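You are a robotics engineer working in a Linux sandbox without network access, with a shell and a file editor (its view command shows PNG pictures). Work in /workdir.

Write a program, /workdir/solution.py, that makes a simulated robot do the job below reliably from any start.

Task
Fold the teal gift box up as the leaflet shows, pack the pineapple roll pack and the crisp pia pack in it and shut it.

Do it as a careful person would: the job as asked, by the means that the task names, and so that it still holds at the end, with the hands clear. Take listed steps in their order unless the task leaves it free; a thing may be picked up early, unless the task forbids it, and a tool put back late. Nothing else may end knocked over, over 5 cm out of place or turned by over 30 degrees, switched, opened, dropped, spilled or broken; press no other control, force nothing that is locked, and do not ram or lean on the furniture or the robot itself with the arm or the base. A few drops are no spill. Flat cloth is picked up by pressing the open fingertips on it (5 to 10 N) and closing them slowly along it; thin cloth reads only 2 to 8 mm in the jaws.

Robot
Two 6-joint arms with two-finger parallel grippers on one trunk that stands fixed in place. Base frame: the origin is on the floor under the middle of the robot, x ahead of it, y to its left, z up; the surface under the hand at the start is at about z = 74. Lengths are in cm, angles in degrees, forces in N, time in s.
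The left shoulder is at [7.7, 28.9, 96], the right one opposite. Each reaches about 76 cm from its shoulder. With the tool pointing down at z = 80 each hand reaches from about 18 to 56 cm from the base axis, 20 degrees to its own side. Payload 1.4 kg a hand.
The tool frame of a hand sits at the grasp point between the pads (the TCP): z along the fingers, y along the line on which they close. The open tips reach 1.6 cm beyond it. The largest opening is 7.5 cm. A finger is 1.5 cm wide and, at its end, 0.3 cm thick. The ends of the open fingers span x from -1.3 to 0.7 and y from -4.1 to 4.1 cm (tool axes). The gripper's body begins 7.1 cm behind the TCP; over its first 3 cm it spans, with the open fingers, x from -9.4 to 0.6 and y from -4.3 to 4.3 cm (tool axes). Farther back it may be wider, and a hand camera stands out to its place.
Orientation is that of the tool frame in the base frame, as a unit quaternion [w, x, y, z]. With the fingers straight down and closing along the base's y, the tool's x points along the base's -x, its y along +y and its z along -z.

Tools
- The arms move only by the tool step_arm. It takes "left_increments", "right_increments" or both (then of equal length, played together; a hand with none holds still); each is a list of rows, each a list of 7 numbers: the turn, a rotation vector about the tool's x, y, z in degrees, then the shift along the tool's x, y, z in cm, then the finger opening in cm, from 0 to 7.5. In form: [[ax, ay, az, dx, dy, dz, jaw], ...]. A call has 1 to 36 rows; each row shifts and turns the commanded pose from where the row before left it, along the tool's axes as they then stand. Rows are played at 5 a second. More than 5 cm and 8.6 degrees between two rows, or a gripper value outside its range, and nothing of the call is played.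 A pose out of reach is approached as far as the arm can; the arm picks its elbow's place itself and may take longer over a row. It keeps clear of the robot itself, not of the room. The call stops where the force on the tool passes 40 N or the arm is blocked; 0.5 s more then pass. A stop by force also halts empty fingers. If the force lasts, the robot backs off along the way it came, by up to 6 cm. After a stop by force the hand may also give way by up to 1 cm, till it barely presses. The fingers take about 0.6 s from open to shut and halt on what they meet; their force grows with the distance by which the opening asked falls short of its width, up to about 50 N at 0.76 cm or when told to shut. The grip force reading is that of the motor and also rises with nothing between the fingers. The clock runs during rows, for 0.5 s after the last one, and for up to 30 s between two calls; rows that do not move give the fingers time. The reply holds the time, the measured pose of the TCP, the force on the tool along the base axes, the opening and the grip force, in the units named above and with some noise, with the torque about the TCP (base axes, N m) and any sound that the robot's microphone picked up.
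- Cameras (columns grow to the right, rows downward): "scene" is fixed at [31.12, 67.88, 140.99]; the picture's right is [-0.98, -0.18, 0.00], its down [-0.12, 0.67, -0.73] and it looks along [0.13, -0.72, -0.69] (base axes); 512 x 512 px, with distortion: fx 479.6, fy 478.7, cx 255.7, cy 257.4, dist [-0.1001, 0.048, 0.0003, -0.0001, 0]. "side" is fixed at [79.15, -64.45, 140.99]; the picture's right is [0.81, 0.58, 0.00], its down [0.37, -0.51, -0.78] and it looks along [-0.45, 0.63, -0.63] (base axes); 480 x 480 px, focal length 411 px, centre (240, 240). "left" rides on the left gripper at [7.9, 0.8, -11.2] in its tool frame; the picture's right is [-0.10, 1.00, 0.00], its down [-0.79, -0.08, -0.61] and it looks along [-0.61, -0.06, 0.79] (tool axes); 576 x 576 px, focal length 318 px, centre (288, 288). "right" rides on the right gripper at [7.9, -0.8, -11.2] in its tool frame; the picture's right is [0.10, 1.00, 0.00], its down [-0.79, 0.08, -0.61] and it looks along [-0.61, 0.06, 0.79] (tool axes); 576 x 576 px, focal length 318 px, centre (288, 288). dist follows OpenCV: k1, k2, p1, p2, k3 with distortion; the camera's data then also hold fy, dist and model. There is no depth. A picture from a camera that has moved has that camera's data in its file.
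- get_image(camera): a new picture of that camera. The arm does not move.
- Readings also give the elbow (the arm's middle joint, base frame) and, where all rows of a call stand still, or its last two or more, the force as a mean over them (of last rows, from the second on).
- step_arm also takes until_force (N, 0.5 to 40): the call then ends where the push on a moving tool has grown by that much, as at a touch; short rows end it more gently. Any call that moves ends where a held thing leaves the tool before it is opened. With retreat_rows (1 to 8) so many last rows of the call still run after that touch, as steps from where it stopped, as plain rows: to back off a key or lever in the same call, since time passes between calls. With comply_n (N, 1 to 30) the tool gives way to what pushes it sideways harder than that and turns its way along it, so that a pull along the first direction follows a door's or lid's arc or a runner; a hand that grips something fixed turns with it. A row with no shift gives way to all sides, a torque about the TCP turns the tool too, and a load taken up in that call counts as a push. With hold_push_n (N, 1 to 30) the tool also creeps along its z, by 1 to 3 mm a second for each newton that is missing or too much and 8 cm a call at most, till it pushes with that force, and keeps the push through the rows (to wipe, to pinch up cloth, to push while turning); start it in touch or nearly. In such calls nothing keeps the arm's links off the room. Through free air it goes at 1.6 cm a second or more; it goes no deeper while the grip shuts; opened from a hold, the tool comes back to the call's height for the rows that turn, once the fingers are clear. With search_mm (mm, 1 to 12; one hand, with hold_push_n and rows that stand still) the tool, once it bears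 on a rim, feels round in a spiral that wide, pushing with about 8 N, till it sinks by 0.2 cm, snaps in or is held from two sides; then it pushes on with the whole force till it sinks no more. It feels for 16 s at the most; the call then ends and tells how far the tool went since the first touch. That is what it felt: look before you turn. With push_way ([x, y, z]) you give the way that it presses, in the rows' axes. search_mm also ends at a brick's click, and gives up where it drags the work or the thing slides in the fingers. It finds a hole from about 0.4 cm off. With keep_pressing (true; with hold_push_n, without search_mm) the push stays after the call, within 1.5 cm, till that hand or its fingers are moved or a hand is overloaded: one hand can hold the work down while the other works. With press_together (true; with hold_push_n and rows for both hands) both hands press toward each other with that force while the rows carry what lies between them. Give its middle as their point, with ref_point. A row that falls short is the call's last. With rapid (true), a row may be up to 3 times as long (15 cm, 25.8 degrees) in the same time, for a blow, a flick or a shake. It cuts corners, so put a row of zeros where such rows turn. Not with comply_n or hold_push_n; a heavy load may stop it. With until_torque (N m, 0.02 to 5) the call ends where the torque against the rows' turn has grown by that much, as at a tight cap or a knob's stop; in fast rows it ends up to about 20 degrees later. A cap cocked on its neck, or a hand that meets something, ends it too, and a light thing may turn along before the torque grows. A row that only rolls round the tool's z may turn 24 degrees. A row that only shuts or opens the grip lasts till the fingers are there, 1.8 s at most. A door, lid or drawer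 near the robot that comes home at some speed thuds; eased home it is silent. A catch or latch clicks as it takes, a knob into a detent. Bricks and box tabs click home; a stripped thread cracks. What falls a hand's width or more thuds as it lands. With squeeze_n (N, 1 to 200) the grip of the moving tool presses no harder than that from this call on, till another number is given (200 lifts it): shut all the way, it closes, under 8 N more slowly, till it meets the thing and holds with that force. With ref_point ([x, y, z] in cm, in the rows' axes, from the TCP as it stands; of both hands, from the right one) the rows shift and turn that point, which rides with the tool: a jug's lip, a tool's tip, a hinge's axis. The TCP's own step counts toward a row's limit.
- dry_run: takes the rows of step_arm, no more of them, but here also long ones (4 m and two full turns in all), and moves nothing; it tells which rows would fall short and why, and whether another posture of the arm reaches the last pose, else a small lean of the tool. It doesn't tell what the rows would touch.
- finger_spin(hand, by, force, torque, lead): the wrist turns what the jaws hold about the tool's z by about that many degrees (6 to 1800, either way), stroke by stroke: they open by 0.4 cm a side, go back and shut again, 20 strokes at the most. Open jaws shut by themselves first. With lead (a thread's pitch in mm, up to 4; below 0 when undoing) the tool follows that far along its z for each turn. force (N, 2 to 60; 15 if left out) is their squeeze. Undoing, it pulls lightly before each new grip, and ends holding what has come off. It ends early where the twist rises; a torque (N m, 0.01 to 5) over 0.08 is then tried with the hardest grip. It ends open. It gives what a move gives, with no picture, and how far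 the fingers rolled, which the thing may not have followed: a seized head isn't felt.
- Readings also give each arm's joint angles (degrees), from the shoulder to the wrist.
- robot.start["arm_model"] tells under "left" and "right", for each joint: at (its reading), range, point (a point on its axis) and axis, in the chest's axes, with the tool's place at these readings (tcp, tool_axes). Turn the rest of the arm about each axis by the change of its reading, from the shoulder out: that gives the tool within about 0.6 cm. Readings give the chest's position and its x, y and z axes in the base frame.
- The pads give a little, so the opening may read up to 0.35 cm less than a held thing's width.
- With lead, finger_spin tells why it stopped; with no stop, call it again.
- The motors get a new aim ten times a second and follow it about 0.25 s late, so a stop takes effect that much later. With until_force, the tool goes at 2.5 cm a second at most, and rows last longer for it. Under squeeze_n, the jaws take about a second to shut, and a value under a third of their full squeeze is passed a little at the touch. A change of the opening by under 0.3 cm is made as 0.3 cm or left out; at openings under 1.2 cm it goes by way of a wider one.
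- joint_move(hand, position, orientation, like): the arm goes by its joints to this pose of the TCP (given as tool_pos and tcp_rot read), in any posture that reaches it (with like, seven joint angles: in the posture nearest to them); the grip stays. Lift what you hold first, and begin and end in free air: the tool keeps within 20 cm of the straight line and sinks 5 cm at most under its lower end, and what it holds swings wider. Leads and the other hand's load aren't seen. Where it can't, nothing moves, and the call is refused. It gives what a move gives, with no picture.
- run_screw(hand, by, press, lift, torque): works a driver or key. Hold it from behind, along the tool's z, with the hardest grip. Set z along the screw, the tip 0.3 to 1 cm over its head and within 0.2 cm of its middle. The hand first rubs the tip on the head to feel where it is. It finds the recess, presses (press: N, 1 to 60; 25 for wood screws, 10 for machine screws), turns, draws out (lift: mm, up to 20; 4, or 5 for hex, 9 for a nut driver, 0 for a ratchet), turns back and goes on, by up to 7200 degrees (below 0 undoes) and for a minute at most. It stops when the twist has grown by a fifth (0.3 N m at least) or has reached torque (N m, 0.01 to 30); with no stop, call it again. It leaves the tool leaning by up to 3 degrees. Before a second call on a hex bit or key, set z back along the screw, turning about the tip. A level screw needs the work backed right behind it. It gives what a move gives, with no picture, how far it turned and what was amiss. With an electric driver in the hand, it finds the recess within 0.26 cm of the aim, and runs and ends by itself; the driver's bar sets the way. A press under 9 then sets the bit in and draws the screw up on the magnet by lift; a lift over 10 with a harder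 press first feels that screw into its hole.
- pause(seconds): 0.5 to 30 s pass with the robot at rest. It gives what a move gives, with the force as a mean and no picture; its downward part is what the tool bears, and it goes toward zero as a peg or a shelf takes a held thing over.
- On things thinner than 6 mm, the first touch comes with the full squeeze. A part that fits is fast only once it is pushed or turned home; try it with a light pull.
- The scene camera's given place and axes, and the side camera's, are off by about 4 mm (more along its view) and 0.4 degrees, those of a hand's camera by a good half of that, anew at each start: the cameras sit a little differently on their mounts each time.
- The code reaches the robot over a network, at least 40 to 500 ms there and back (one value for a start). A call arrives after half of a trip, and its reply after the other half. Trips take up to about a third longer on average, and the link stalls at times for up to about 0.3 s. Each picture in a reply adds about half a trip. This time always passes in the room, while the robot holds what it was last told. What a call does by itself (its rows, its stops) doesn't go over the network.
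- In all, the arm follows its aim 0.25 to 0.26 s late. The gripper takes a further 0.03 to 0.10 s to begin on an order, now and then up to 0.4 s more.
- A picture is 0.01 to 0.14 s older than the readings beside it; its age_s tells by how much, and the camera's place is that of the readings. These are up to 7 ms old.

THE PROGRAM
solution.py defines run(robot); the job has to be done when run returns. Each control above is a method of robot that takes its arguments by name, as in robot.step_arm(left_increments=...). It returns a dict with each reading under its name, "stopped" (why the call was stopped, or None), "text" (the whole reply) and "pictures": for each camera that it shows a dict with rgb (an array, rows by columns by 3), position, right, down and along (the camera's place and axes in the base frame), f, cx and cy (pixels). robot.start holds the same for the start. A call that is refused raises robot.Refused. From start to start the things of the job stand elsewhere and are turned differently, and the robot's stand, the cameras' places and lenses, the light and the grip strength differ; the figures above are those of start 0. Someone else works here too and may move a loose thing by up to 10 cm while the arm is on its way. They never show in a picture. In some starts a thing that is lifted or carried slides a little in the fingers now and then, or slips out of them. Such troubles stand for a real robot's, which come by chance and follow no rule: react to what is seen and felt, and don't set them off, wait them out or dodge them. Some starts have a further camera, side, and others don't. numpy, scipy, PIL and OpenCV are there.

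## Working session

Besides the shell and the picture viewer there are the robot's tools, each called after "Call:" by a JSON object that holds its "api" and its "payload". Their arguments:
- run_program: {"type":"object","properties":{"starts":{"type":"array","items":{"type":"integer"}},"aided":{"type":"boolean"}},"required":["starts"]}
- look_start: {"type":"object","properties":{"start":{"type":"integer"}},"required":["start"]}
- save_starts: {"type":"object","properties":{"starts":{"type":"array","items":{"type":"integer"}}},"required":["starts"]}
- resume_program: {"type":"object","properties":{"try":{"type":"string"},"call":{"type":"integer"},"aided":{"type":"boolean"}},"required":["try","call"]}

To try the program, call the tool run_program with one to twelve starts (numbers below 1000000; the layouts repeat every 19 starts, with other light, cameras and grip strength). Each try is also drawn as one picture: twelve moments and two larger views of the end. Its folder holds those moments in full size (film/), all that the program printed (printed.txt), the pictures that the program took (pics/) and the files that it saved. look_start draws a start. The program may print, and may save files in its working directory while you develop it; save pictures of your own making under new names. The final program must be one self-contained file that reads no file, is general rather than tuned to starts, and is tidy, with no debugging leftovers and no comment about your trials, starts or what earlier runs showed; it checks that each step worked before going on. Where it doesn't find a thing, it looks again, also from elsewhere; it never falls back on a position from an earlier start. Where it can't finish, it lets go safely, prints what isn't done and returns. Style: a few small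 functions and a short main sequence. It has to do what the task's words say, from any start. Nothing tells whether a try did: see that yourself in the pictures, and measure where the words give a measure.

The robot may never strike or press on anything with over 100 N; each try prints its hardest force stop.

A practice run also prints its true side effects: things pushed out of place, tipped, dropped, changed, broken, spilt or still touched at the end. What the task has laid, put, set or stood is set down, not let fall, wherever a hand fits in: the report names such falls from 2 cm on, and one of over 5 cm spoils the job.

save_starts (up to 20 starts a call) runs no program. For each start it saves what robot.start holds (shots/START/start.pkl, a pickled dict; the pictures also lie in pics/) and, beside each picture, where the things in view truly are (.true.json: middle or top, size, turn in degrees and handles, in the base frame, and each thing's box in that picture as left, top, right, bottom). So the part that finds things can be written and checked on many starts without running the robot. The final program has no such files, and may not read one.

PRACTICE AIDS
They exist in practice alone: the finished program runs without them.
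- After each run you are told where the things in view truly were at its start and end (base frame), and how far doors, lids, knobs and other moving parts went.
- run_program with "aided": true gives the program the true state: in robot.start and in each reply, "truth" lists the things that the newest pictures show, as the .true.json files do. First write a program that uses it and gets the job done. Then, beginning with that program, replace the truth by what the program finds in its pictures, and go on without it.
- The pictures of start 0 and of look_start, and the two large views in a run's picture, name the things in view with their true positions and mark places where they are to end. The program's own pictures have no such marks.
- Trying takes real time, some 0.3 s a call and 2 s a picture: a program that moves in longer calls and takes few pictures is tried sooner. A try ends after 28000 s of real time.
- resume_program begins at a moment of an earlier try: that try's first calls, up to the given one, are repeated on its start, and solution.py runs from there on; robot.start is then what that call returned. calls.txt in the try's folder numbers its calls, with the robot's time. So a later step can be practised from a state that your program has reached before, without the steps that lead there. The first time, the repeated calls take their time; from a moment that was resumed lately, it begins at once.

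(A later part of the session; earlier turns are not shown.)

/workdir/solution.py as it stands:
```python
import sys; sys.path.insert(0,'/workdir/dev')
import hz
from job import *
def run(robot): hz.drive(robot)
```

```bash
cd /workdir && sed -n 300,325p dev/job.py; cat dev/model.py; cat dev/sight.py
```

```text
def lift_flaps(box, left, right):
    """Get every panel that has to be taken hold of off the table."""
    def lift(box, *hands):
        pry(box, left, 'left wing', (18.3, 12.35), EY, 0, 30, 38, .65)
        lift_back(box, *hands)

    insist(box, 'lift the back wall', lambda: box['back'] > 30, lift, left, right)
    carry(box, left, 35.7)
    pry_front(box)
    for hand in right, left:
        pry(box, hand, hand.side + ' inner', (1, 20.9 * hand.sign), hand.sign * EY, 0, 15, 42, .75)


def twist_wall(box, hand, wall, grip, bend, least, leave):
    """Take a wall by its ear and hold it bent far over, until it stays standing."""
    ear = f'{hand.side} {wall} ear'

    def at(angle, out=0., sink=0., bent=None):
        bent = np.interp(angle, (40, 90, 157), (bend, 0, -22)) if bent is None else bent
        return moved(pose @ panel_pose(ear, {wall: angle, ear: bent}) @ moved(grip, y=hand.sign * out), z=-sink)

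    def near(out):
        return hand_at(apply(at(max(box[wall], 27), out, bent=box[ear]), TIP), at(first)[:3, :3])

from core import *

CARD = .3


def mirrored(half):
    return half + [(x, -y) for x, y in half[::-1]]


def blank_panels():
    """Each panel of the flat blank: its parent, its crease (a point and an axis) and its outline."""
    ear = [(6.15, 8), (6.15, 13.4), (10, 13.4), (11.55, 10.7), (11.65, 8)]
    panels = {
        'base': (None, (0, 0), EX, mirrored([(-5.85, 8.25), (5.85, 8.25)])),
        'front': ('base', (-5.85, 0), EY, mirrored([(-10.85, .3), (-11.3, .9), (-11.85, 1), (-11.85, 8), (-5.85, 8)])),
        'back': ('base', (5.85, 0), -EY, mirrored([(5.85, 8), (11.95, 8)])),
        'lid': ('back', (11.95, 0), -EY, mirrored([(11.95, 7.2), (23.4, 7.2)])),
        'tuck': ('lid', (23.4, 0), -EY, mirrored([(23.4, 6.7), (26.8, 6.7), (27.9, 6.4), (28.55, 5.6), (28.8, 4.7)]))}
    for side, sign in ('left', 1), ('right', -1):
        for name, parent, outline in (
                ('front ear', 'front', [(-x, y) for x, y in ear[::-1]]),
                ('back ear', 'back', ear),
                ('wing', 'lid', [(12, 7.2), (12.6, 8.8), (13.5, 10), (15, 11.3), (16.8, 12.35), (20.6, 12.35), (22.7, 7.2)]),
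                ('outer', 'base', [(-5.85, 8.25), (-5.85, 14.35), (5.85, 14.35), (5.85, 8.25)]),
                ('top', f'{side} outer', [(-5.6, 14.35), (-5.6, 15.1), (5.6, 15.1), (5.6, 14.35)]),
                ('inner', f'{side} top', [(-5.4, 15.1), (-5.25, 20.9), (5.25, 20.9), (5.4, 15.1)])):
            outline = [(x, sign * y) for x, y in outline][::sign]
            panels[f'{side} {name}'] = (parent, outline[0], sign * EX, outline)
    return panels


PANELS = blank_panels()


def panel_pose(name, folds):
    """Where a panel of the flat blank goes in the box's frame when the creases stand at these angles."""
    parent, point, axis, _ = PANELS[name]
    if parent is None:
        return np.eye(4)
    pivot, rotation = np.array([*point, CARD / 2]), turn(axis, folds.get(name, 0))
    return panel_pose(parent, folds) @ frame(rotation, pivot - rotation @ pivot)
from model import *
from scipy.ndimage import map_coordinates
from scipy.spatial import cKDTree

FOLDS = list(PANELS)[1:]
FINGER = np.array([(.55, 4.49, -1), (.55, 4.03, 1.55), (.55, 3.76, 1.6), (-.3, 3.74, 1.6), (-2, 3.74, -.3)])
PACK_CORNERS = np.mgrid[-5:6:10, -2.6:3:5.2, 0:2:1.8].reshape(3, -1).T
SLIDE = {'x': 1.2, 'y': 1.2, 'yaw': 4}
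SHRINK = 3


def twist(numbers):
    return frame(turn(numbers[3:6], 1), numbers[:3])


def place(x, y, yaw):
    return frame(turn(EZ, yaw), (x, y, TABLE))


def along_outline(corners, spacing):
    """Evenly spaced points of a line through the corners, and the way that it runs at each."""
    points, ways = [], []
    for a, b in zip(corners, corners[1:]):
        count = int(np.linalg.norm(b - a) / spacing) + 1
        points += [a + (b - a) * (i + .5) / count for i in range(count)]
        ways += count * [(b - a) / np.linalg.norm(b - a)]
    return np.array(points), np.array(ways)


RIMS = [along_outline(np.array([(x, y, CARD / 2) for x, y in outline + outline[:1]]), .7) for *_, outline in PANELS.values()]
RIM, RIM_WAY = map(np.vstack, zip(*RIMS))
RIM_PANEL = np.repeat(np.arange(len(RIMS)), [len(points) for points, _ in RIMS])


def box_rims(box, folds):
    """The points along all panels' rims, with the rims' ways and the panels' normals there."""
    poses = np.array([box @ panel_pose(name, folds) for name in PANELS])[RIM_PANEL]
    points, ways = (np.einsum('nij,nj->ni', poses[:, :3, :3], vectors) for vectors in (RIM, RIM_WAY))
    return points + poses[:, :3, 3], ways, poses[:, :3, 2]


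def sample(image, pixels):
    return map_coordinates(image, [pixels[..., 1], pixels[..., 0]], order=1, output=float)


def square_to(ways):
    return ways[:, ::-1] * [1, -1] / (np.linalg.norm(ways, axis=1, keepdims=True) + 1e-9)


class View:
    """A picture with its camera."""

    def __init__(self, camera, picture):
        self.camera, self.lens = camera, picture
        axes = np.array([picture['right'], picture['down'], picture['along']]).T
        self.given = self.pose = frame(Rotation.from_matrix(axes).as_matrix(), picture['position'])
        self.red, self.green, self.blue = cv2.GaussianBlur(picture['rgb'].astype(np.float32), (0, 0), .7).transpose(2, 0, 1) + 8

    def project(self, points, pose=None):
        """Pixels and depths of points."""
        pose, lens = self.pose if pose is None else pose, self.lens
        local = (points - pose[:3, 3]) @ pose[:3, :3]
        rays = local[..., :2] / np.maximum(local[..., 2:], .5)
        if 'dist' in lens:
            radius = np.minimum((rays ** 2).sum(-1, keepdims=True), 1)
            rays = rays * (1 + lens['dist'][0] * radius + lens['dist'][1] * radius ** 2)
        return rays * (lens['f'], lens.get('fy', lens['f'])) + (lens['cx'] - .5, lens['cy'] - .5), local[..., 2]

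    def sort_pixels(self, hiding):
        """Tell card (1) from what lies beside it (-1); the dark hands, and what is round the hiding points, are neither (0)."""
        teal = (self.green > 1.43 * self.red) & (self.blue < 1.3 * self.green)
        teal = cv2.morphologyEx(teal.astype(np.uint8), cv2.MORPH_OPEN, np.ones((3, 3)))
        self.clear = (np.maximum(self.red, self.green) > 78).astype(np.uint8)
        for pixel, depth in zip(*self.project(hiding)):
            if depth > 7:
                cv2.circle(self.clear, pixel.astype(int), int(5.5 * self.lens['f'] / depth), 0, -1)
        self.evidence = np.where(teal, 1, -1. * self.clear).astype(np.float32)
        self.coarse = cv2.resize(self.evidence, None, fx=1 / SHRINK, fy=1 / SHRINK, interpolation=cv2.INTER_AREA)
        self.trace_edges(teal)

    def trace_edges(self, teal):
        """Where the card ends against something other than the robot, finer than a pixel."""
        contours = [line[:, 0] for line in cv2.findContours(teal, cv2.RETR_LIST, cv2.CHAIN_APPROX_NONE)[0] if len(line) > 30]
        points = np.vstack(contours + [np.zeros((1, 2))])
        normals = square_to(np.vstack([np.roll(line, 3, 0) - np.roll(line, -3, 0) for line in contours] + [np.zeros((1, 2))]))
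        across = points[:, None] + normals[:, None] * np.arange(-3, 7.1, .5)[:, None]
        red, green = sample(self.red, across) + 1e-6, sample(self.green, across)
        tint = green - red * (green[:, 14:].sum(1) / red[:, 14:].sum(1))[:, None]
        share = np.clip(tint[:, 1:14] / np.maximum(tint[:, :2].mean(1, keepdims=True), 1), 0, 1)
        keep = (sample(self.clear, across[:, 17]) > .5) & (tint[:, :2].mean(1) > .25 * green[:, :2].mean(1))
        self.edges = np.c_[points + normals * (share.sum(1, keepdims=True) / 2 - 2.75), normals][keep]

    def faces(self, rims, pose=None):
        """Pixels and depths of the rims of those faces of the card that are turned to the camera."""
        points, _, normals = rims
        eye = (self.pose if pose is None else pose)[:3, 3]
        side = np.sign(((eye - points) * normals).sum(1, keepdims=True))
        return *self.project(points + side * normals * CARD / 2, pose), side

    def paint(self, pixels, shrink=1):
        mask = np.zeros((self.coarse if shrink > 1 else self.evidence).shape, np.uint8)
        corners = (((pixels + .5) / shrink - .5) * 8).astype(np.int32)
        for number in range(len(PANELS)):
            cv2.fillPoly(mask, [corners[RIM_PANEL == number]], 1, shift=3)
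        return mask

    def covered(self, rims):
        """The evidence that a box of this shape covers, in square cm."""
        pixels, depths, _ = self.faces(rims)
        return self.coarse[self.paint(pixels, SHRINK) > 0] * (SHRINK * np.abs(depths).mean() / self.lens['f']) ** 2

    def silhouette(self, rims):
        """The rim points that lie on the box's outline in the picture: numbers, pixels, outward normals and depths."""
        pixels, depths, side = self.faces(rims)
        normals = side * square_to(self.faces((rims[0] + .01 * rims[1], *rims[1:]))[0] - pixels)
        mask, size = self.paint(pixels), np.array(self.evidence.shape[::-1])
        covered = sample(mask, pixels[:, None] + normals[:, None] * np.array([-3, -1.5, 2.5, 5, 8])[:, None]) > .5
        shown = (covered == [1, 1, 0, 0, 0]).all(1) & (depths > 5) & ((pixels > 8) & (pixels < size - 8)).all(1)
        return np.flatnonzero(shown), pixels[shown], normals[shown], depths[shown]

    def match(self, rims, reach):
        """Pair points of the box's outline with the nearest edges that run alike."""
        numbers, pixels, normals, depths = self.silhouette(rims)
        scale = np.array([1, 1, 1.5 * reach, 1.5 * reach])
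        distances, nearest = cKDTree(self.edges * scale).query(np.c_[pixels, normals] * scale)
        near = distances < reach
        return numbers[near], self.edges[nearest[near], :2], normals[near], np.hypot(1, .12 * self.lens['f'] / depths[near])


def finger_mount(views, mount):
    """Correct a hand camera's place on the gripper by where it sees the open fingers."""
    light = np.log(np.percentile([view.green for view in views], 70, axis=0))
    points, ways = along_outline(FINGER, .15)
    points, ways = np.r_[points, points * (1, -1, 1)], np.r_[ways, ways * (-1, 1, -1)]
    normals = square_to(views[0].project(points + .01 * ways, mount)[0] - views[0].project(points, mount)[0])
    grid = np.mgrid[-5:6, -5:6, -5:6].reshape(3, -1).T
    for step in .12, .03:
        pixels = views[0].project(points - step * grid[:, None], mount)[0]
        contrast = np.minimum(sample(light, pixels - 1.5 * normals) - sample(light, pixels + 1.5 * normals), .7)
        mount = frame(origin=step * grid[contrast.sum(1).argmax()]) @ mount
    return mount


class Box:
    """What is known of the box's place and creases and of the cameras' errors: a mean and its covariance."""
    ARM_ERROR = [1, .5, .6, 4, 2, 2.5, 1.8, .5, .4] + 3 * [.13] + 3 * [.22]
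    STAND_ERROR = 3 * [.5] + 3 * [.45] + 3 * [0] + 3 * [.04] + 3 * [.03]

    def __init__(self, robot, hands):
        self.robot, self.hands = robot, {hand.side: hand for hand in hands}
        self.cameras = list(robot.start['pictures'])
        self.mounts = {side: np.linalg.inv(hand.reading) @ View(side, robot.start['pictures'][side]).given for side, hand in self.hands.items()}
        self.given_mounts = dict(self.mounts)
        self.names = ['x', 'y', 'yaw', *FOLDS, *[(camera, i) for camera in self.cameras for i in range(15)]]
        self.prior = np.hstack([np.zeros(3 + len(FOLDS))] + [self.ARM_ERROR if camera in self.hands else self.STAND_ERROR for camera in self.cameras])
        self.state, self.covariance = np.zeros(len(self.names)), np.diag(self.prior ** 2)
        self.views, self.fixed, self.filled = [], set(), False

    def __getitem__(self, name):
        return self.state[self.names.index(name)]

    def spread(self, name):
        i = self.names.index(name)
        return np.sqrt(self.covariance[i, i])

    def doubt(self, name, spread, expected=None):
        """Forget what was seen of a number, which is now thought to be about as expected."""
        i = self.names.index(name)
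        self.covariance[i] = self.covariance[:, i] = 0
        self.covariance[i, i] = spread ** 2
        self.state[i] = self.state[i] if expected is None else expected

    def fix(self, folds):
        """These creases are locked from now on."""
        self.fixed |= set(folds)
        for name, angle in folds.items():
            self.doubt(name, 0, angle)

    @property
    def pose(self):
        return place(*self.state[:3])

    @property
    def folds(self):
        return dict(zip(FOLDS, self.state[3:]))

    def height(self, name):
        """How high the middle of a panel stands over the table."""
        return apply(panel_pose(name, self.folds), (*np.mean(PANELS[name][3], 0), CARD / 2))[2]

    def holds(self, pose):
        """Whether a place lies over the box's base."""
        return (np.abs(np.linalg.inv(self.pose) @ pose)[:2, 3] < (6, 8)).all()

    def rims(self, state):
        return box_rims(place(*state[:3]), dict(zip(FOLDS, state[3:])))

    def camera_pose(self, view, state):
        error, slop = np.split(state[self.names.index((view.camera, 0)):][:15], [9])
        if view.camera in self.hands:
            return self.hands[view.camera].true_pose(view.joints, error) @ self.mounts[view.camera] @ twist(slop)
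        return view.given @ twist(error) @ twist(slop)

    def view(self, camera, picture=None):
        view = View(camera, picture or self.robot.get_image(camera=camera)['pictures'][camera])
        if camera in self.hands:
            hand = self.hands[camera]
            view.joints = hand.invert(view.given @ np.linalg.inv(self.given_mounts[camera]), hand.joints)[0]
        strain = 4 if camera in self.hands and self.hands[camera].push.any() else 1
        for i in range(9, 15):
            self.doubt((camera, i), strain * self.prior[self.names.index((camera, i))], 0)
        view.pose = self.camera_pose(view, self.state)
        contents = [apply(self.pose, (0, 0, 2))] if self.filled else []
        view.sort_pixels(np.vstack([hand.links() for side, hand in self.hands.items() if side != camera] + contents))
        return view

    def search(self, views, reach, sweep):
        """Try places and turns of the box all about, and take the one that covers the most card."""
        for view in views:
            view.pose = self.camera_pose(view, self.state)
        inner = box_rims(np.eye(4), self.folds)[0]
        inner = np.vstack([.7 * inner[RIM_PANEL == i] + .3 * inner[RIM_PANEL == i].mean(0) for i in range(len(PANELS))])[::5]
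        for step, reach, sweep in (2.5, reach, sweep), (.8, 3, 12):
            shifts = np.mgrid[-reach:reach + .1:step, -reach:reach + .1:step, 0:1].reshape(3, -1).T
            turns, scores = np.arange(-sweep, sweep + 1, 4 * step), []
            for yaw in turns:
                points = apply(place(*self.state[:3] + (0, 0, yaw)), inner) + shifts[:, None]
                scores.append(sum(sample(view.coarse, view.project(points)[0] / SHRINK).sum(1) for view in views))
            best_turn, best_shift = np.unravel_index(np.argmax(scores), np.shape(scores))
            self.state[:3] += (*shifts[best_shift, :2], turns[best_turn])

    def scan(self, views):
        """A rough fit by area, one doubtful number after the other."""
        spreads = np.sqrt(np.diag(self.covariance))
        doubtful = [i for i in np.argsort(-spreads) if i < 3 + len(FOLDS) and spreads[i] > (.5 if i < 2 else 2 if i == 2 else 5)]

        def merit(state):
            rims = self.rims(state)
            return sum(view.covered(rims).sum() for view in views) - (((state - self.state)[doubtful] / spreads[doubtful]) ** 2).sum() / 2

        state = self.state.copy()
        for steps in np.linspace(-3, 3, 9), np.linspace(-1.2, 1.2, 7), np.linspace(-.4, .4, 5):
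            for i in doubtful:
                state = max(state + np.outer(steps * spreads[i], np.eye(len(state))[i]), key=merit)
        return state

    def offsets(self, views, matches, state):
        """How far each matched point of the outline lies outside its edge, in units of the edge's noise."""
        rims = self.rims(state)
        return np.hstack([((view.faces([part[numbers] for part in rims], self.camera_pose(view, state))[0] - edges) * normals).sum(1) / noise
                          for view, (numbers, edges, normals, noise) in zip(views, matches)])

    def fit(self, views, reaches=(16, 10, 6, 4, 3)):
        """Weigh the pictures' edges against what was known before."""
        live = np.flatnonzero(np.diag(self.covariance) > 0)
        known, state = np.linalg.inv(self.covariance[np.ix_(live, live)]), self.scan(views)
        for reach in reaches:
            rims = self.rims(state)
            for view in views:
                view.pose = self.camera_pose(view, state)
            matches = [view.match(rims, reach) for view in views]
            offsets = self.offsets(views, matches, state)
            slope = np.array([self.offsets(views, matches, state + .01 * unit) - offsets for unit in np.eye(len(state))[live]]).T / .01
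            change = np.zeros(len(live))
            for _ in range(6):
                weighted = slope.T * .25 / (1 + ((offsets + slope @ change) / (reach / 5)) ** 2)
                information = weighted @ slope + known
                change = -np.linalg.solve(information, weighted @ offsets + known @ (state - self.state)[live])
            state[live] += change
        self.state, self.covariance[np.ix_(live, live)] = state, np.linalg.inv(information)

    def cover(self, state):
        rims = self.rims(state)
        return sum(view.covered(rims).sum() for view in self.views)

    def fits(self):
        """Whether the box covers card, and little else, in the last pictures."""
        evidence = np.hstack([view.covered(self.rims(self.state)) for view in self.views])
        return evidence.sum() > max(.7 * np.abs(evidence).sum(), 60)

    def photograph(self, cameras=None):
        self.views = [self.view(camera) for camera in cameras or self.cameras]

    def look(self, expected=None, loose=1., creep=2., reaches=(16, 10, 6, 4, 3), cameras=None):
        """Measure the box anew. It may have slid, its creases may have crept, and some should now be as expected."""
        self.photograph(cameras)
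        expected = expected or {}
        for name in set(FOLDS) - self.fixed:
            self.doubt(name, 15 if name in expected else creep, expected.get(name))
        for name, spread in SLIDE.items() if loose else ():
            self.doubt(name, loose * spread, expected.get(name))
        before = self.state.copy(), self.covariance.copy()
        self.fit(self.views, reaches)
        if not self.fits():
            near = self.state, self.covariance
            self.state, self.covariance = before
            self.search(self.views, 12.5, 40)
            for name, spread in SLIDE.items():
                self.doubt(name, spread)
            self.fit(self.views, reaches)
            if self.cover(self.state) < self.cover(near[0]) + 20:
                self.state, self.covariance = near

    def measure(self, name):
        """Check the angle of a flap that may stand before other card, by the bare brown of its cut edge."""
        points, ways = along_outline(np.array([(x, y, CARD / 2) for x, y in PANELS[name][3]]), .4)
        across = points[:, None] + np.cross(ways, EZ)[:, None] * np.array([.8, .3, .15, 0, -.15, -.3])[:, None]

        def brown(view, angle):
            pixels = view.project(apply(self.pose @ panel_pose(name, {**self.folds, name: angle}), across))[0]
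            tint = sample(view.red, pixels) / np.maximum(sample(view.green, pixels), 1)
            return np.clip(tint[:, 1:].max(1) - tint[:, 0] - .06, 0, .2) @ (sample(view.evidence, pixels[:, 0]) > .5)

        def merit(angle):
            rims = box_rims(self.pose, {**self.folds, name: angle})
            return sum(brown(view, angle) + .3 * view.covered(rims).sum() for view in self.views)

        best = max(range(-25, 125, 3), key=merit)
        if abs(best - self[name]) > 10:
            self.doubt(name, 3, best)

    def calibrate_hands(self, final=False):
        """Hand what is known of the arms' errors over to them."""
        for side, hand in self.hands.items():
            hand.error = np.array([self[side, i] for i in range(9)])
            hand.goal = hand.true_pose(hand.aim)
            for i in range(9 * final):
                self.doubt((side, i), 0)


def pack_evidence(view, colour):
    """Where a picture shows a pack of this colour (1), card that may hide it (a little under 0), or something else (-1)."""
    warm, purple = view.red / view.green, view.red * view.blue / view.green ** 2
    shown = (purple < .75) & (warm > .92) if colour == 'yellow' else (purple > 1.3) & (warm > 1.3)
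    shown = cv2.medianBlur(shown.astype(np.uint8), 3)
    evidence = np.minimum(view.evidence, -.4 * view.evidence)
    for contour in cv2.findContours(shown, cv2.RETR_EXTERNAL, cv2.CHAIN_APPROX_SIMPLE)[0]:
        cv2.fillConvexPoly(evidence, cv2.convexHull(contour), 1)
    return evidence


def pack_cover(views, evidences, pose):
    """The evidence that a pack at this pose covers, in square cm; near views count for more."""
    covered = []
    for view, evidence in zip(views, evidences):
        pixels, depths = view.project(apply(pose, PACK_CORNERS))
        mask = cv2.fillConvexPoly(np.zeros(evidence.shape, np.uint8), cv2.convexHull((8 * pixels).astype(np.int32)), 1, shift=3)
        covered.append(evidence[mask > 0] * (depths.min() > 3) * 25 * depths.mean() / view.lens['f'] ** 2)
    return np.hstack(covered)


def fit_pack(views, colour, pose, freedom=(5, 0, 1), least=.6):
    """Shift and turn a pack's pose until it fits the pictures; None if they do not show it there."""
    evidences = [pack_evidence(view, colour) for view in views]
    for step in 2, 1, .6, .3, .15, .07:
        for unit in np.diag([.5, .5, .5, 5, 5, 12])[list(freedom)]:
            trials = [pose @ twist(count * step * unit) for count in (0, -1, 1, -2, 2, -3, 3)]
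            pose = max(trials, key=lambda trial: pack_cover(views, evidences, trial).sum())
    covered = pack_cover(views, evidences, pose)
    return pose if covered.sum() > max(least * np.abs(covered).sum(), 6) else None


def find_pack(views, colour):
    """The pose of a pack that lies somewhere on the table, or None."""
    grid = np.mgrid[14:72:1., -62:63:1., TABLE + 1:TABLE + 2].transpose(1, 2, 3, 0)[:, :, 0]
    votes = sum(sample(np.maximum(pack_evidence(view, colour), -.3), view.project(grid)[0]) for view in views)
    x, y, _ = grid.reshape(-1, 3)[cv2.GaussianBlur(votes, (0, 0), 2).argmax()]
    return fit_pack(views, colour, place(x, y, 0), least=.45)
```

```bash
cd /workdir && cat dev/hz.py; cat dev/ll dev/lg dev/lc dev/harness; cat dev/see.py; ls runs/112_start6 | head -20
```

```text
"""dev harness: logs every call and look, saves states for resuming"""
import sys,glob,pickle,os,traceback,time; sys.path.insert(0,'/workdir/dev')
import job
from job import *
np.set_printoptions(precision=2,suppress=True,linewidth=220)
SHORT={'front':'F','back':'B','left front ear':'LFe','right front ear':'RFe','left back ear':'LBe','right back ear':'RBe','left outer':'LO','left top':'LT','left inner':'LI','right outer':'RO','right top':'RT','right inner':'RI','lid':'lid','left wing':'LW','right wing':'RW','tuck':'tk'}
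def short(n):
    n=n[14:].replace('wall top','top').replace(' wall','').replace('lid wing','wing').replace(' flap',''); return SHORT.get(n)
def caller():
    S=[f for f in traceback.extract_stack() if f.filename.endswith(('job.py','solution.py')) and f.name not in('run','insist','<lambda>','<dictcomp>','<genexpr>')]
    return '>'.join(f.name for f in S[-2:])+(f':{S[-1].lineno}' if S else '')
class Spy:
    def __init__(s,robot): s._r=robot; s.start=robot.start; s.Refused=robot.Refused; s.n=0; s.box=None; s.ang={}; s.shown={}; s.tb=None; s.packs={}; s.out=open('log.txt','a'); s.clock=0; s.take(robot.start)
    def take(s,r):
        for t in r.get('truth') or []:
            n=t['name']
            if n=='teal gift box': s.tb=np.array([*t['centre'][:2],(t['yaw']+270)%360-180,t['tilt']]); s.fresh=True
            elif 'pack' in n: s.packs[n[:5]]=np.array([*t['centre'],t['yaw'],t['tilt']])
            elif short(n): s.ang[short(n)]=t['now']
    def log(s,*a): print(*a,file=s.out,flush=True)
    def __getattr__(s,n):
        f=getattr(s._r,n)
        def g(**k):
            s.n+=1
            try: r=f(**k)
            except s.Refused as e: s.log(f'! #{s.n} REFUSED {caller()} {str(e)[:300]}'); s.n-=1; raise
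            s.take(r); s.clock=r.get('clock',s.clock)
            if n=='step_arm':
                o=[]
                for side,H in s.box.hands.items():
                    H.read(r)
                    if side+'_increments' in k: pickle.dump((s.n,side,caller(),H.aim,H.joints,H.drag,H.trim,H.push,np.array(k[side+'_increments'])),open('kin.pkl','ab'))
                    if side+'_increments' in k: o.append(f"{side[0].upper()} at {apply(np.linalg.inv(s.box.pose),H.tip()).round(1)} err {(H.tip()-apply(H.goal,TIP)).round(1)} w {H.width:.2f}/{H.squeeze:.0f} F {np.round(r[side+'_contact_force'])} gap {gap(H.sent,H.reading)[0]:.1f}")
                s.log(f'  {s.n} {s.clock} {caller()}',*o,*[l for l in r['text'].split('\n') if l.startswith('heard')])
                if r['stopped'] or 'short' in r['text']: s.log(f'! #{s.n} {caller()}',r['stopped'],[l[:300] for l in r['text'].split('\n') if 'short' in l])
                if DEEP and any(d in caller() for d in DEEP): s.peek()
            return r
        return g
    def peek(s):
        s.ang={}; s.get_image(camera='side' if 'side' in s.box.cameras else 'scene'); s.log('      true',s.tb,' '.join(f'{k}={s.ang[k]:.0f}' for k in SHORT.values() if k in s.ang and abs(s.ang[k]-s.shown.get(k,0))>1)); s.shown.update({k:v for k,v in s.ang.items() if abs(v-s.shown.get(k,0))>1})
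DEEP=()
def dump(box):
    keep=box.robot,box.views; box.views=[]
    for o in (box,*box.hands.values()): o.robot=None
    b=pickle.dumps(box); box.views=keep[1]
    for o in (box,*box.hands.values()): o.robot=keep[0]
    return b
_look=Box.look
def look(box,*a,**k):
    s=box.robot; s.ang={}; s.fresh=False; pickle.dump((dump(box),a,{n:(list(v) if n=='cameras' else v) for n,v in k.items()}),open(f'pre{s.n+1}.pkl','wb')); n=s.n+1; _look(box,*a,**k)
    ev=np.hstack([v.covered(box.rims(box.state)) for v in box.views]); F=box.folds; o=[]
    for name,sh in SHORT.items():
        t=s.ang.get(sh)
        if name in box.fixed and abs((t or F[name])-F[name])<4: continue
        if abs(F[name])>3.5 or abs(t or 0)>3.5: o.append(f"{sh}={F[name]:.0f}"+('?' if box.spread(name)>5 else '')+('' if t is None else f'/{t:.0f}' if abs(t-F[name])>2.5 else '.'))
    s.log(f"#{n} {caller()} {box.state[:3].round(1)} d{(box.state[:3]-s.tb[:3]).round(1) if s.fresh else ''}"+(f' tilt {s.tb[3]}' if s.fresh and s.tb[3]>1 else '')+f" q{ev.sum()/(abs(ev).sum()+1e-9):.2f}",*o)
Box.look=look
def wrap(name):
    f=getattr(job,name)
    def g(views,colour,*a,**k):
        p=f(views,colour,*a,**k); s=SPY[0]
        s.log(f'#{s.n} {caller()} {name} {colour}',None if p is None else np.r_[p[:3,3],np.degrees(np.arctan2(p[1,0],p[0,0]))].round(1),'true',s.packs.get('pinea' if colour=='yellow' else 'crisp')); return p
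    setattr(job,name,g)
wrap('find_pack'); wrap('fit_pack'); SPY=[None]
def drive(robot,steps=None,parent=None,first=None,deep=(),at=None):
    """parent: run number; resumes at the step named first"""
    global DEEP; DEEP=deep
    s=SPY[0]=Spy(robot); steps=steps or [f for f,_ in job.STEPS]; start=os.getcwd().split('_')[-1]
    if parent:
        d=f'/workdir/runs/{parent}_{start}/'
        s.n,b=(at-1,pickle.load(open(d+f'pre{at}.pkl','rb'))[0]) if at else pickle.load(open(d+f'at_{first}.pkl','rb')); box=pickle.loads(b)
        for o in (box,*box.hands.values()): o.robot=s
        L,R=box.hands.values(); L.other,R.other=R,L
        for H in L,R: H.__dict__.setdefault('levelled',0.); H.clicks=0
        box.__dict__.setdefault('fixed',set()); box.__dict__.setdefault('filled',False)
        names=[f.__name__ for f in steps]; steps=steps[names.index(first) if first in names else 0:]
    else: L=Hand(s,'left'); box=Box(s,[L,L.other])
    s.box=box
    for f in steps:
        pickle.dump((s.n,dump(box)),open(f'at_{f.__name__}.pkl','wb')); s.log(f'== {f.__name__} after call {s.n} t={s.clock}')
        try: f(box,*box.hands.values())
        except Trouble as e: print('STOP in',f.__name__,str(e)[:200]); s.log('== STOP',e); return
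    pickle.dump((s.n,dump(box)),open('at_end.pkl','wb')); s.log(f'== end after call {s.n} t={s.clock}')
#!/bin/bash
# dev/ll RUN START FROM TO: calls
awk -v a=$3 -v b=$4 '{n=$1; if($1=="!") n=$2; sub(/^#/,"",n); if(n ~ /^[0-9]+$/) c=n+0; if(c>=a&&c<=b) print}' /workdir/runs/$1_start$2/log.txt | sed -E 's/\[ +/[/g; s/ +\]/]/g; s/ +/ /g; s/ [a-z_<]*>/ /; s/\.( |\])/\1/g; s/-0( |\])/0\1/g; s/^ ([0-9]+) [0-9.]+ /\1 /' | cut -c1-210
#!/bin/bash
# dev/lg RUN [from-step]: looks and stops of all starts of a run
for d in /workdir/runs/$1_start*; do echo "--- ${d##*_}"; sed -n "/^== ${2:-survey}/,\$p" $d/log.txt | grep -E '^[#!=]' | grep -vE "${3:-survey:}" | sed -E 's/ after call / @/; s/\[ +/[/g; s/ +/ /g; s/^(#[0-9]+) [a-z_<>]*>/\1 /' | cut -c1-190; done
#!/bin/bash
# dev/lc RUN [STARTS]: looks of the closing
r=$1; shift; for d in $(if [ $# = 0 ]; then ls -d /workdir/runs/${r}_*; else for s in $@; do echo /workdir/runs/${r}_start$s; done; fi); do echo "--- ${d##*/}"; sed -n '/== close_box/,$p' $d/log.txt | grep -E '^(#|==|!)' | sed -E 's/ (L|R)(T|I|W)=[^ ]*//g; s/ [a-z_]*>/ /; s/:[0-9]+ \[ */ [/; s/ q[01]\.[0-9]*//; s/ d\[[^]]*\]//; s/ +/ /g' | cut -c1-150; done
#!/bin/bash
# usage: dev/harness "args to hz.drive after robot"
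cat > /workdir/solution.py <<EOT
import sys; sys.path.insert(0,'/workdir/dev')
import hz
from job import *
def run(robot): hz.drive(robot${1:+,$1})
EOT
cat /workdir/solution.py
"""dev/py dev/see.py RUN:START:CALL ... : redo these looks and draw them"""
from replay import *
ims=[]
for x in sys.argv[1:]:
    r,s,c=x.split(':'); box,a,k=at(f'{r}_start{s}',int(c)); box.look(*a,**k); print(x,box.state[:3],{n:round(v) for n,v in box.folds.items() if abs(v)>5 and n not in box.fixed})
    ims+=[crop(box,v) for v in box.views]+[np.zeros((320,320,3),np.uint8)]*(4-len(box.views))
sheet(ims)
at_close_box.pkl
at_fill.pkl
at_fold_ears.pkl
at_fold_sides.pkl
at_fold_wings.pkl
at_lift_flaps.pkl
at_park_packs.pkl
at_raise_walls.pkl
at_set_up.pkl
at_survey.pkl
calls.txt
film
film.png
kin.pkl
log.txt
pics
pre101.pkl
pre11.pkl
pre110.pkl
pre116.pkl
```

```bash
cd /workdir && dev/ll 112 6 590 640; echo; dev/ll 111 18 590 660
```

```text
591 hold_tuck:521 R at [6 -11.2 19.7] err [-0.2 0.1 0] w 4.99/0 F [-5 0 -1] gap 0.8
592 hold_tuck:522 R at [6 -4 20] err [-0.2 0.3 0.3] w 4.99/0 F [-5 -2 -2] gap 0.8
593 hold_tuck:523 R at [6.4 -4.4 19.9] err [0.2 -0.1 0.2] w 4.99/0 F [-4 -1 -1] gap 1.0
594 clamp:57 R at [6.5 -4.4 19.8] err [0.3 -0.1 0.1] w 0.22/60 F [-3 -1 0] gap 0.9
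595 hold_tuck:525 R at [6.8 -4.5 19.7] err [0.6 -0.2 0.1] w 0.19/59 F [3 0 10] gap 3.6
#596 hold_tuck:526 [42.2 0.2 -0.2] d[0.3 -0.2 -0.2] q0.66 LT=81/86 LI=98/93 RT=81/86 RI=98/93 LW=93 RW=93 tk=6.
600 bend_tuck:560 R at [3.3 -4.2 17.4] err [-0.4 0.1 -0.3] w 0.22/59 F [0 -1 4] gap 3.3
601 bend_tuck:561 R at [3.7 -4.2 17.5] err [0 0.1 -0.2] w 0.22/59 F [-4 -1 3] gap 2.5
#603 bend_tuck:563 [42.1 0.3 1.3] d[0.1 -0.2 0.3] q0.68 LT=81/86 LI=98/93 RT=81/86 RI=98/93 LW=93 RW=94 tk=90/86
607 catch_tuck:598 L at [5 1.9 19.1] err [-0.2 -0.1 0.3] w 5.81/0 F [-5 0 0] gap 0.9
608 catch_tuck:599 L at [5.5 2 18.8] err [0.3 0 0] w 5.81/0 F [-6 2 -1] gap 0.8
609 catch_tuck:599 L at [5.1 1.9 18.7] err [0 -0.1 -0.1] w 5.81/0 F [3 -1 0] gap 0.6
610 catch_tuck:601 L at [5.1 1.3 17.5] err [0 -0.7 0.7] w 5.81/1 F [2 1 8] gap 4.1
611 catch_tuck:602 R at [3.8 -4.6 17.5] err [0.1 0 -0.2] w 0.22/59 F [-2 -1 1] gap 1.0
612 catch_tuck:603 R at [3.9 -4.5 17.7] err [0.1 0 0] w 1.63/0 F [-2 -1 1] gap 0.8
613 catch_tuck:604 R at [-0.5 -9 17.6] err [-0.2 0 -0.3] w 1.63/0 F [2 1 -3] gap 1.1
614 withdraw:52 R at [-8.9 -25.3 22.8] err [-0.2 -0.2 -0.2] w 7.49/0 F [-3 0 -2] gap 0.6
615 guide_tuck:620 L at [3 2.8 13.8] err [0.3 0.9 -1.3] w 4.44/0 F [5 -1 1] gap 0.7
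616 guide_tuck:622 L at [2.8 2.3 14.5] err [0 0.3 -0.6] w 4.44/0 F [5 -2 0] gap 1.3
617 guide_tuck:622 L at [2.7 2.2 14.8] err [-0.1 0.2 -0.3] w 4.44/0 F [-1 0 -2] gap 1.9
#619 guide_tuck:625 [37.8 -0.5 9.8] d[0.3 -0.4 -0.2] q0.76 LT=81/86 LI=98/93 RT=81/86 RI=98/93 lid=10/6 LW=94 RW=94 tk=119/50
623 back_off:68 L at [7.5 1.8 14.9] err [0.1 0 0.1] w 5.95/0 F [0 -1 0] gap 0.1
624 back_off:68 L at [8.3 5.1 19.6] err [0.1 0.3 0.3] w 7.44/0 F [-1 0 -2] gap 1.1
625 withdraw:52 L at [0.7 25.9 23] err [0 0.1 0] w 7.44/0 F [2 -1 2] gap 0.7
626 back_off:71 L at [0.7 25.9 23] err [0 0.2 0] w 7.44/0 F [3 0 2] gap 0.7
627 back_off:68 R at [-8.2 -23.7 22.8] err [0 0 0] w 7.49/0 F [2 1 0] gap 0.2
628 back_off:68 R at [-9.6 -25.6 28.1] err [-0.2 -0.1 -0.1] w 7.49/0 F [-2 2 -3] gap 0.4
629 withdraw:52 R at [-7.8 -23.4 22.8] err [0 0.2 -0.2] w 7.49/0 F [-1 -1 1] gap 0.5
630 back_off:71 R at [-7.8 -23.4 22.8] err [0 0.2 -0.2] w 7.49/0 F [-1 -1 0] gap 0.5
#631 close_box:653 [36.5 -0.4 12.6] d[0.2 -0.3 -0.4] q0.72 LT=81/86 LI=98/93 RT=81/86 RI=98/93 lid=7/4 LW=73/94 RW=88?/94 tk=49.
635 hold_tuck:521 R at [2.6 -11.3 18.6] err [-0.3 0 -0.1] w 4.99/0 F [-4 -1 1] gap 1.0
636 hold_tuck:522 R at [2.5 -4.3 18.6] err [-0.4 0 -0.2] w 4.99/0 F [-2 -2 0] gap 1.1
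637 hold_tuck:523 R at [3.1 -4.2 19.1] err [0.2 0.2 0.4] w 4.99/0 F [-2 -3 0] gap 0.8
638 clamp:57 R at [3.1 -4.2 19] err [0.2 0.1 0.2] w 0.19/59 F [-2 -2 -1] gap 0.8
639 hold_tuck:525 R at [3.1 -4.4 18.5] err [0.2 0 -0.1] w 0.19/59 F [0 -1 5] gap 3.6
#640 hold_tuck:526 [37.1 -0.4 12.5] d[0.3 -0.3 -0.5] q0.71 LT=81/86 LI=98/93 RT=81/86 RI=98/93 lid=7 LW=74/94 RW=88/94 tk=49.

591 hold_tuck:525 R at [6.4 -11.5 19.8] err [0.1 -0.2 0.1] w 4.98/0 F [-6 0 -2] gap 0.7
592 hold_tuck:526 R at [6 -4.2 19.9] err [-0.2 0.1 0.2] w 4.98/0 F [-7 -2 -1] gap 0.9
593 hold_tuck:527 R at [6.4 -4.3 19.8] err [0.1 0 0.1] w 4.98/0 F [-6 -1 -1] gap 0.9
594 clamp:62 R at [6.4 -4.2 19.9] err [0.2 0.1 0.2] w 0.20/47 F [-6 -2 -1] gap 0.9
595 hold_tuck:529 R at [6.4 -4.3 19.7] err [0.1 0 0.1] w 0.20/47 F [-2 0 6] gap 3.6
#596 hold_tuck:530 [44.3 -0.3 -1.7] d[0.1 0.2 0.3] q0.89 RT=81/85 RI=98/94 LW=95 RW=96 tk=4.
600 bend_tuck:566 R at [3.6 -4.4 17.2] err [-0.2 -0.1 -0.4] w 0.20/47 F [0 -2 4] gap 3.3
601 bend_tuck:567 R at [3.7 -4.2 17.3] err [-0.1 0.1 -0.4] w 0.23/47 F [-1 -2 3] gap 2.2
#603 bend_tuck:569 [44.8 -0.1 -1.1] d[0.1 0.2 -0.1] q0.86 RT=81/85 RI=98/94 LW=95 RW=96 tk=91?/86
607 guide_tuck:598 L at [4.6 -0.3 18.2] err [-0.2 -0.3 0.3] w 6.80/0 F [-5 2 -1] gap 0.8
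608 guide_tuck:599 L at [5.3 0 18.1] err [0.4 0 0.2] w 6.80/0 F [-3 0 1] gap 0.6
609 guide_tuck:599 L at [4.1 0 17.2] err [-0.8 0 -0.8] w 6.80/0 F [-5 2 0] gap 0.7
610 guide_tuck:600 L at [4.6 -0.4 16.8] err [-0.3 -0.4 0.9] w 6.83/0 F [-4 1 6] gap 3.5
611 guide_tuck:601 R at [3.2 -4.4 17.4] err [0 0.1 -0.3] w 0.23/48 F [-3 -2 1] gap 1.0
612 guide_tuck:602 R at [3.2 -4.4 17.4] err [0 0.1 -0.3] w 1.62/0 F [-1 -1 -1] gap 0.9
613 guide_tuck:603 R at [-0.7 -9.2 17.9] err [0 -0.1 0] w 1.62/0 F [2 2 -2] gap 0.8
614 withdraw:57 R at [-10.5 -25.2 22.9] err [-0.1 -0.2 -0.1] w 7.49/0 F [-4 2 -4] gap 0.4
615 guide_tuck:609 L at [2.4 -0.3 14.2] err [-0.5 -0.3 -0.2] w 4.32/1 F [3 -1 3] gap 1.4
616 guide_tuck:610 L at [2.7 -0.1 14.1] err [-0.1 -0.1 -0.3] w 4.32/2 F [4 -2 3] gap 1.8
617 guide_tuck:610 L at [2.8 0 13.9] err [0 0 -0.5] w 4.32/2 F [-4 -2 2] gap 2.0
#619 guide_tuck:613 [44.8 -0.4 -0.6] d[0 0.2 0.4] q0.87 RT=81/85 RI=98/94 lid=12 LW=96 RW=96 tk=122/125
623 guide_tuck:609 L at [1 0.5 12.5] err [1.1 0.5 0] w 4.32/1 F [4 0 2] gap 1.1
624 guide_tuck:610 L at [0.5 0.1 12.4] err [0.7 0 -0.1] w 4.32/1 F [5 0 2] gap 2.0
625 guide_tuck:610 L at [0.1 0.1 12.4] err [0.3 0.1 -0.1] w 4.32/2 F [4 -2 1] gap 1.9
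#626 guide_tuck:613 [43.4 -0.4 -1.1] d[0.1 0.2 -0.1] q0.84 RT=81/85 RI=98/94 lid=20/17 LW=95 RW=96 tk=111/135
630 back_up:585 R at [9.1 -0.7 3.9] err [0.1 0.5 0.6] w 0.00/32 F [-2 -1 1] gap 0.9
631 back_up:586 R at [5.9 -1.4 3] err [-0.1 -0.2 -0.3] w 0.00/32 F [7 1 -1] gap 1.0
#632 back_up:588 [42.6 -0.3 -3.5] d[0.1 0.1 -0.5] q0.81 RT=81/85 RI=98/94 lid=20/17 LW=96 RW=96 tk=112/135
636 guide_tuck:609 L at [-0.5 0.2 10.8] err [1.3 0.2 0.6] w 4.32/2 F [4 -1 2] gap 1.3
637 guide_tuck:610 L at [-1 0.1 10.7] err [0.9 0.1 0.5] w 4.36/2 F [3 -1 2] gap 2.7
638 guide_tuck:610 L at [-1.1 0 10.6] err [0.8 0 0.4] w 4.36/3 F [-2 2 3] gap 3.2
#639 guide_tuck:613 [41.8 -0.1 -4.3] d[0 0.1 -0.3] q0.82 RT=81/85 RI=98/94 lid=40/34 LW=96 RW=96 tk=127/134
643 guide_tuck:609 L at [-1.7 0.2 9] err [1.3 0.1 1] w 4.32/2 F [0 2 5] gap 2.6
644 guide_tuck:610 L at [-1.9 0.2 8.9] err [1.1 0.1 0.9] w 4.36/3 F [2 -1 5] gap 4.2
645 guide_tuck:610 L at [-1.9 0.1 8.8] err [1 0 0.8] w 4.36/3 F [0 2 7] gap 5.3
#646 guide_tuck:613 [41.3 0.3 -5.1] d[0 0.3 -0.1] q0.80 RT=81/85 RI=98/94 lid=52/49 LW=96 RW=96 tk=113/134
650 shut_lid:628 L at [-2.4 -0.1 8.4] err [1.4 -0.2 0.6] w 5.15/2 F [-2 1 4] gap 3.2
#651 shut_lid:629 [41.4 0.2 -5.7] d[0.1 0.2 -0.7] q0.77 RT=81/85 RI=98/94 lid=70/64 LW=96 RW=96 tk=89/116
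655 shut_lid:631 L at [-3.7 0.2 6.5] err [0.7 0.2 -0.5] w 6.04/0 F [-4 0 7] gap 3.8
656 shut_lid:632 L at [-4.6 0.3 6.7] err [-0.1 0.3 -0.2] w 6.04/0 F [-1 0 5] gap 2.3
658 shut_lid:634 L at [-4.4 0.2 13.5] err [0 0.2 -0.5] w 6.04/0 F [0 -1 -2] gap 1.9
659 shut_lid:635 R at [11.4 -15.3 7.3] err [-0.2 -0.4 -1] w 0.00/32 F [-4 0 -1] gap 0.7
660 withdraw:57 L at [-9.8 24.1 23] err [0 0.1 0] w 7.46/0 F [1 0 -2] gap 1.0 R at [-5 -25.7 23.1] err [-0.1 0.2 0.1] w 7.49/0 F [3 1 2] gap 0.8
```

```bash
cd /workdir && dev/py dev/see.py 112:6:603 112:6:619 111:18:619 && dev/ll 112 8 604 720 | grep -v back_off
```

```text
112:6:603 [42.11  0.29  1.27] {'tuck': 90, 'left wing': 93, 'right wing': 94}
112:6:619 [37.75 -0.5   9.79] {'lid': 10, 'tuck': 119, 'left wing': 94, 'right wing': 94}
111:18:619 [44.83 -0.43 -0.61] {'lid': 12, 'tuck': 122, 'left wing': 96, 'right wing': 96}
605 hold_tuck:521 R at [6.3 -11.4 19.6] err [0.1 -0.1 -0.1] w 4.96/0 F [-5 -1 -2] gap 0.7
606 hold_tuck:522 R at [6.1 -4.1 20] err [-0.1 0.2 0.3] w 4.96/0 F [-4 -2 -1] gap 0.8
607 hold_tuck:523 R at [6.6 -4.3 19.8] err [0.4 -0.1 0.1] w 4.96/0 F [5 0 1] gap 0.5
608 clamp:57 R at [6.6 -4.3 19.8] err [0.4 0 0.1] w 0.21/50 F [5 1 2] gap 0.5
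609 hold_tuck:525 R at [6.5 -4.4 19.7] err [0.3 -0.1 0.1] w 0.21/49 F [0 2 6] gap 2.3
#610 hold_tuck:526 [42.4 -0.2 -1.3] d[-0.1 0 0.7] q0.78 LW=97/94 RW=96.
614 bend_tuck:560 R at [3.6 -4.1 17.6] err [-0.2 0.2 -0.1] w 0.23/50 F [-1 -1 4] gap 3.6
615 bend_tuck:561 R at [3.9 -4.2 17.7] err [0.2 0.1 0] w 0.23/51 F [-4 0 4] gap 2.8
#617 bend_tuck:563 [42.3 -0.3 0.7] d[-0.1 0.1 0.7] tilt 2.0 q0.83 LW=97/94 RW=96 tk=86.
621 catch_tuck:598 L at [4.7 1.7 19] err [-0.3 -0.3 0.2] w 5.80/0 F [-6 1 -1] gap 0.9
622 catch_tuck:599 L at [5.4 2.2 18.8] err [0.3 0.2 0] w 5.80/0 F [-6 2 -1] gap 0.9
623 catch_tuck:599 L at [5.2 1.9 18.9] err [0.1 -0.1 0.1] w 5.80/0 F [-5 1 -1] gap 0.6
624 catch_tuck:601 L at [4.9 1.2 17.5] err [-0.1 -0.8 0.7] w 5.80/1 F [4 0 10] gap 4.2
625 catch_tuck:602 R at [4 -4.3 17.8] err [0.3 0 0.1] w 0.24/50 F [-2 -1 0] gap 0.7
626 catch_tuck:603 R at [4 -4.4 17.7] err [0.3 -0.1 0] w 1.65/1 F [-2 0 0] gap 0.7
627 catch_tuck:604 R at [-0.2 -8.8 18] err [0.2 0 0.2] w 1.63/0 F [1 1 -2] gap 0.7
628 withdraw:52 R at [-8.6 -24.5 23] err [0 0 0] w 7.50/0 F [-2 1 -2] gap 0.2
629 guide_tuck:620 L at [2.8 2.6 13.6] err [0.1 0.6 -1.5] w 4.58/0 F [5 0 0] gap 0.6
630 guide_tuck:622 L at [2.8 2.3 14.9] err [0.1 0.3 -0.2] w 4.58/0 F [1 1 -1] gap 1.7
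631 guide_tuck:622 L at [2.8 2.2 15] err [0.1 0.2 -0.1] w 4.58/0 F [-2 1 0] gap 0.6
#633 guide_tuck:625 [38.6 -0.6 10] d[-0.1 0 0] q0.76 lid=13/9 LW=97/94 RW=96 tk=122/50
639 withdraw:52 L at [-0.2 25.9 23] err [-0.1 -0.1 0] w 7.48/0 F [3 0 1] gap 0.7
643 withdraw:52 R at [-8.5 -23.1 23.2] err [0.2 0.2 0.2] w 7.50/0 F [3 -2 2] gap 0.3
#645 close_box:653 [37.5 -0.5 13] d[-0.1 0 0] q0.79 lid=12/8 LW=98/94 RW=93? tk=49.
649 catch_tuck:598 L at [3.5 1.9 20.1] err [-0.4 -0.2 0] w 5.78/0 F [-4 2 -2] gap 1.0
650 catch_tuck:599 L at [3.9 1.9 20.2] err [0 -0.1 0] w 5.78/0 F [-5 1 0] gap 1.2
651 catch_tuck:607 L at [1.2 1.9 18.2] err [-0.2 -0.1 -0.1] w 5.78/0 F [4 -2 0] gap 0.3
652 guide_tuck:620 L at [0.1 2 13.3] err [-0.2 -0.1 -0.3] w 4.24/0 F [-1 1 5] gap 2.1
#654 guide_tuck:625 [37.5 -0.6 13.1] d[-0.2 -0.1 0.1] q0.82 lid=27 LW=98/94 RW=94 tk=116.
658 guide_tuck:620 L at [-0.3 2 12.9] err [0.1 0 -0.1] w 4.24/0 F [2 0 2] gap 1.1
#659 guide_tuck:625 [37.5 -0.6 12.9] d[-0.2 -0.1 -0.1] q0.81 lid=31 LW=98/94 RW=94 tk=115/120
663 back_up:579 R at [8.7 -1 3.7] err [0.1 0.3 0.4] w 0.00/32 F [0 -1 2] gap 1.4
664 back_up:580 R at [6.9 -1.2 2.9] err [0.5 0.1 -0.4] w 0.00/32 F [7 1 -2] gap 1.3
665 back_up:581 R at [6.4 -1.3 3.1] err [0.1 0 -0.2] w 0.00/32 F [6 2 -2] gap 1.5
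#666 back_up:582 [37.3 -0.6 12.1] d[-0.2 0 0.1] q0.91 lid=30 LW=97/94 RW=94 tk=115/121
670 guide_tuck:620 L at [-1.7 1.9 10.7] err [0.3 0 0.3] w 4.28/2 F [0 2 7] gap 2.2
671 guide_tuck:622 L at [-1.7 2 10.6] err [0.4 0.1 0.2] w 4.28/2 F [-2 0 6] gap 3.2
672 guide_tuck:622 L at [-1.7 1.9 10.4] err [0.4 0 0.1] w 4.28/2 F [-5 3 3] gap 2.0
#673 guide_tuck:625 [37.3 -0.6 12.3] d[-0.2 0 0.3] q0.82 lid=50/46 LW=97/94 RW=94 tk=126?/123
677 guide_tuck:620 L at [-2.4 1.8 8.3] err [0.5 0 0.3] w 4.28/2 F [-1 1 6] gap 1.8
678 guide_tuck:622 L at [-2.5 1.8 8.3] err [0.5 -0.1 0.3] w 4.28/2 F [2 -1 1] gap 1.7
679 guide_tuck:622 L at [-2.6 1.8 8.3] err [0.4 -0.1 0.3] w 4.28/2 F [1 -2 0] gap 2.0
#680 guide_tuck:625 [37.2 -0.6 12.2] d[-0.1 0 1.2] q0.82 lid=66 LW=97/94 RW=94 tk=115/124
684 shut_lid:640 L at [-3.6 2 7.6] err [0.3 0 -0.1] w 5.07/1 F [-2 1 3] gap 2.2
#685 shut_lid:641 [37.1 -0.5 10.9] d[-0.1 0.1 0.9] q0.79 lid=75 LW=97/94 RW=94 tk=97?/101
689 shut_lid:643 L at [-4.3 2.2 6.5] err [0 0.2 -0.5] w 5.96/0 F [-3 2 8] gap 4.2
690 shut_lid:644 L at [-4.4 2.2 6.6] err [0 0.2 -0.3] w 5.96/0 F [0 0 4] gap 3.0
692 shut_lid:646 L at [-4.4 2 13.9] err [0 0 0] w 5.97/0 F [0 0 -4] gap 1.3
693 shut_lid:647 R at [6.6 -15.3 8.3] err [0.5 0.1 0] w 0.00/31 F [4 0 -2] gap 1.2
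694 withdraw:52 L at [1.6 25.6 22.9] err [-0.2 -0.1 -0.1] w 7.47/0 F [-2 -1 -2] gap 0.7 R at [-7.4 -23.2 23.2] err [0.2 0.3 0.2] w 7.50/0 F [2 0 2] gap 0.7
#695 shut_lid:649 [37.1 -0.6 10.4] d[-0.1 0 0.4] q0.63 lid=109/91 LW=97/94 RW=93 tk=73/89
== end after call 698 t=1073.6
```

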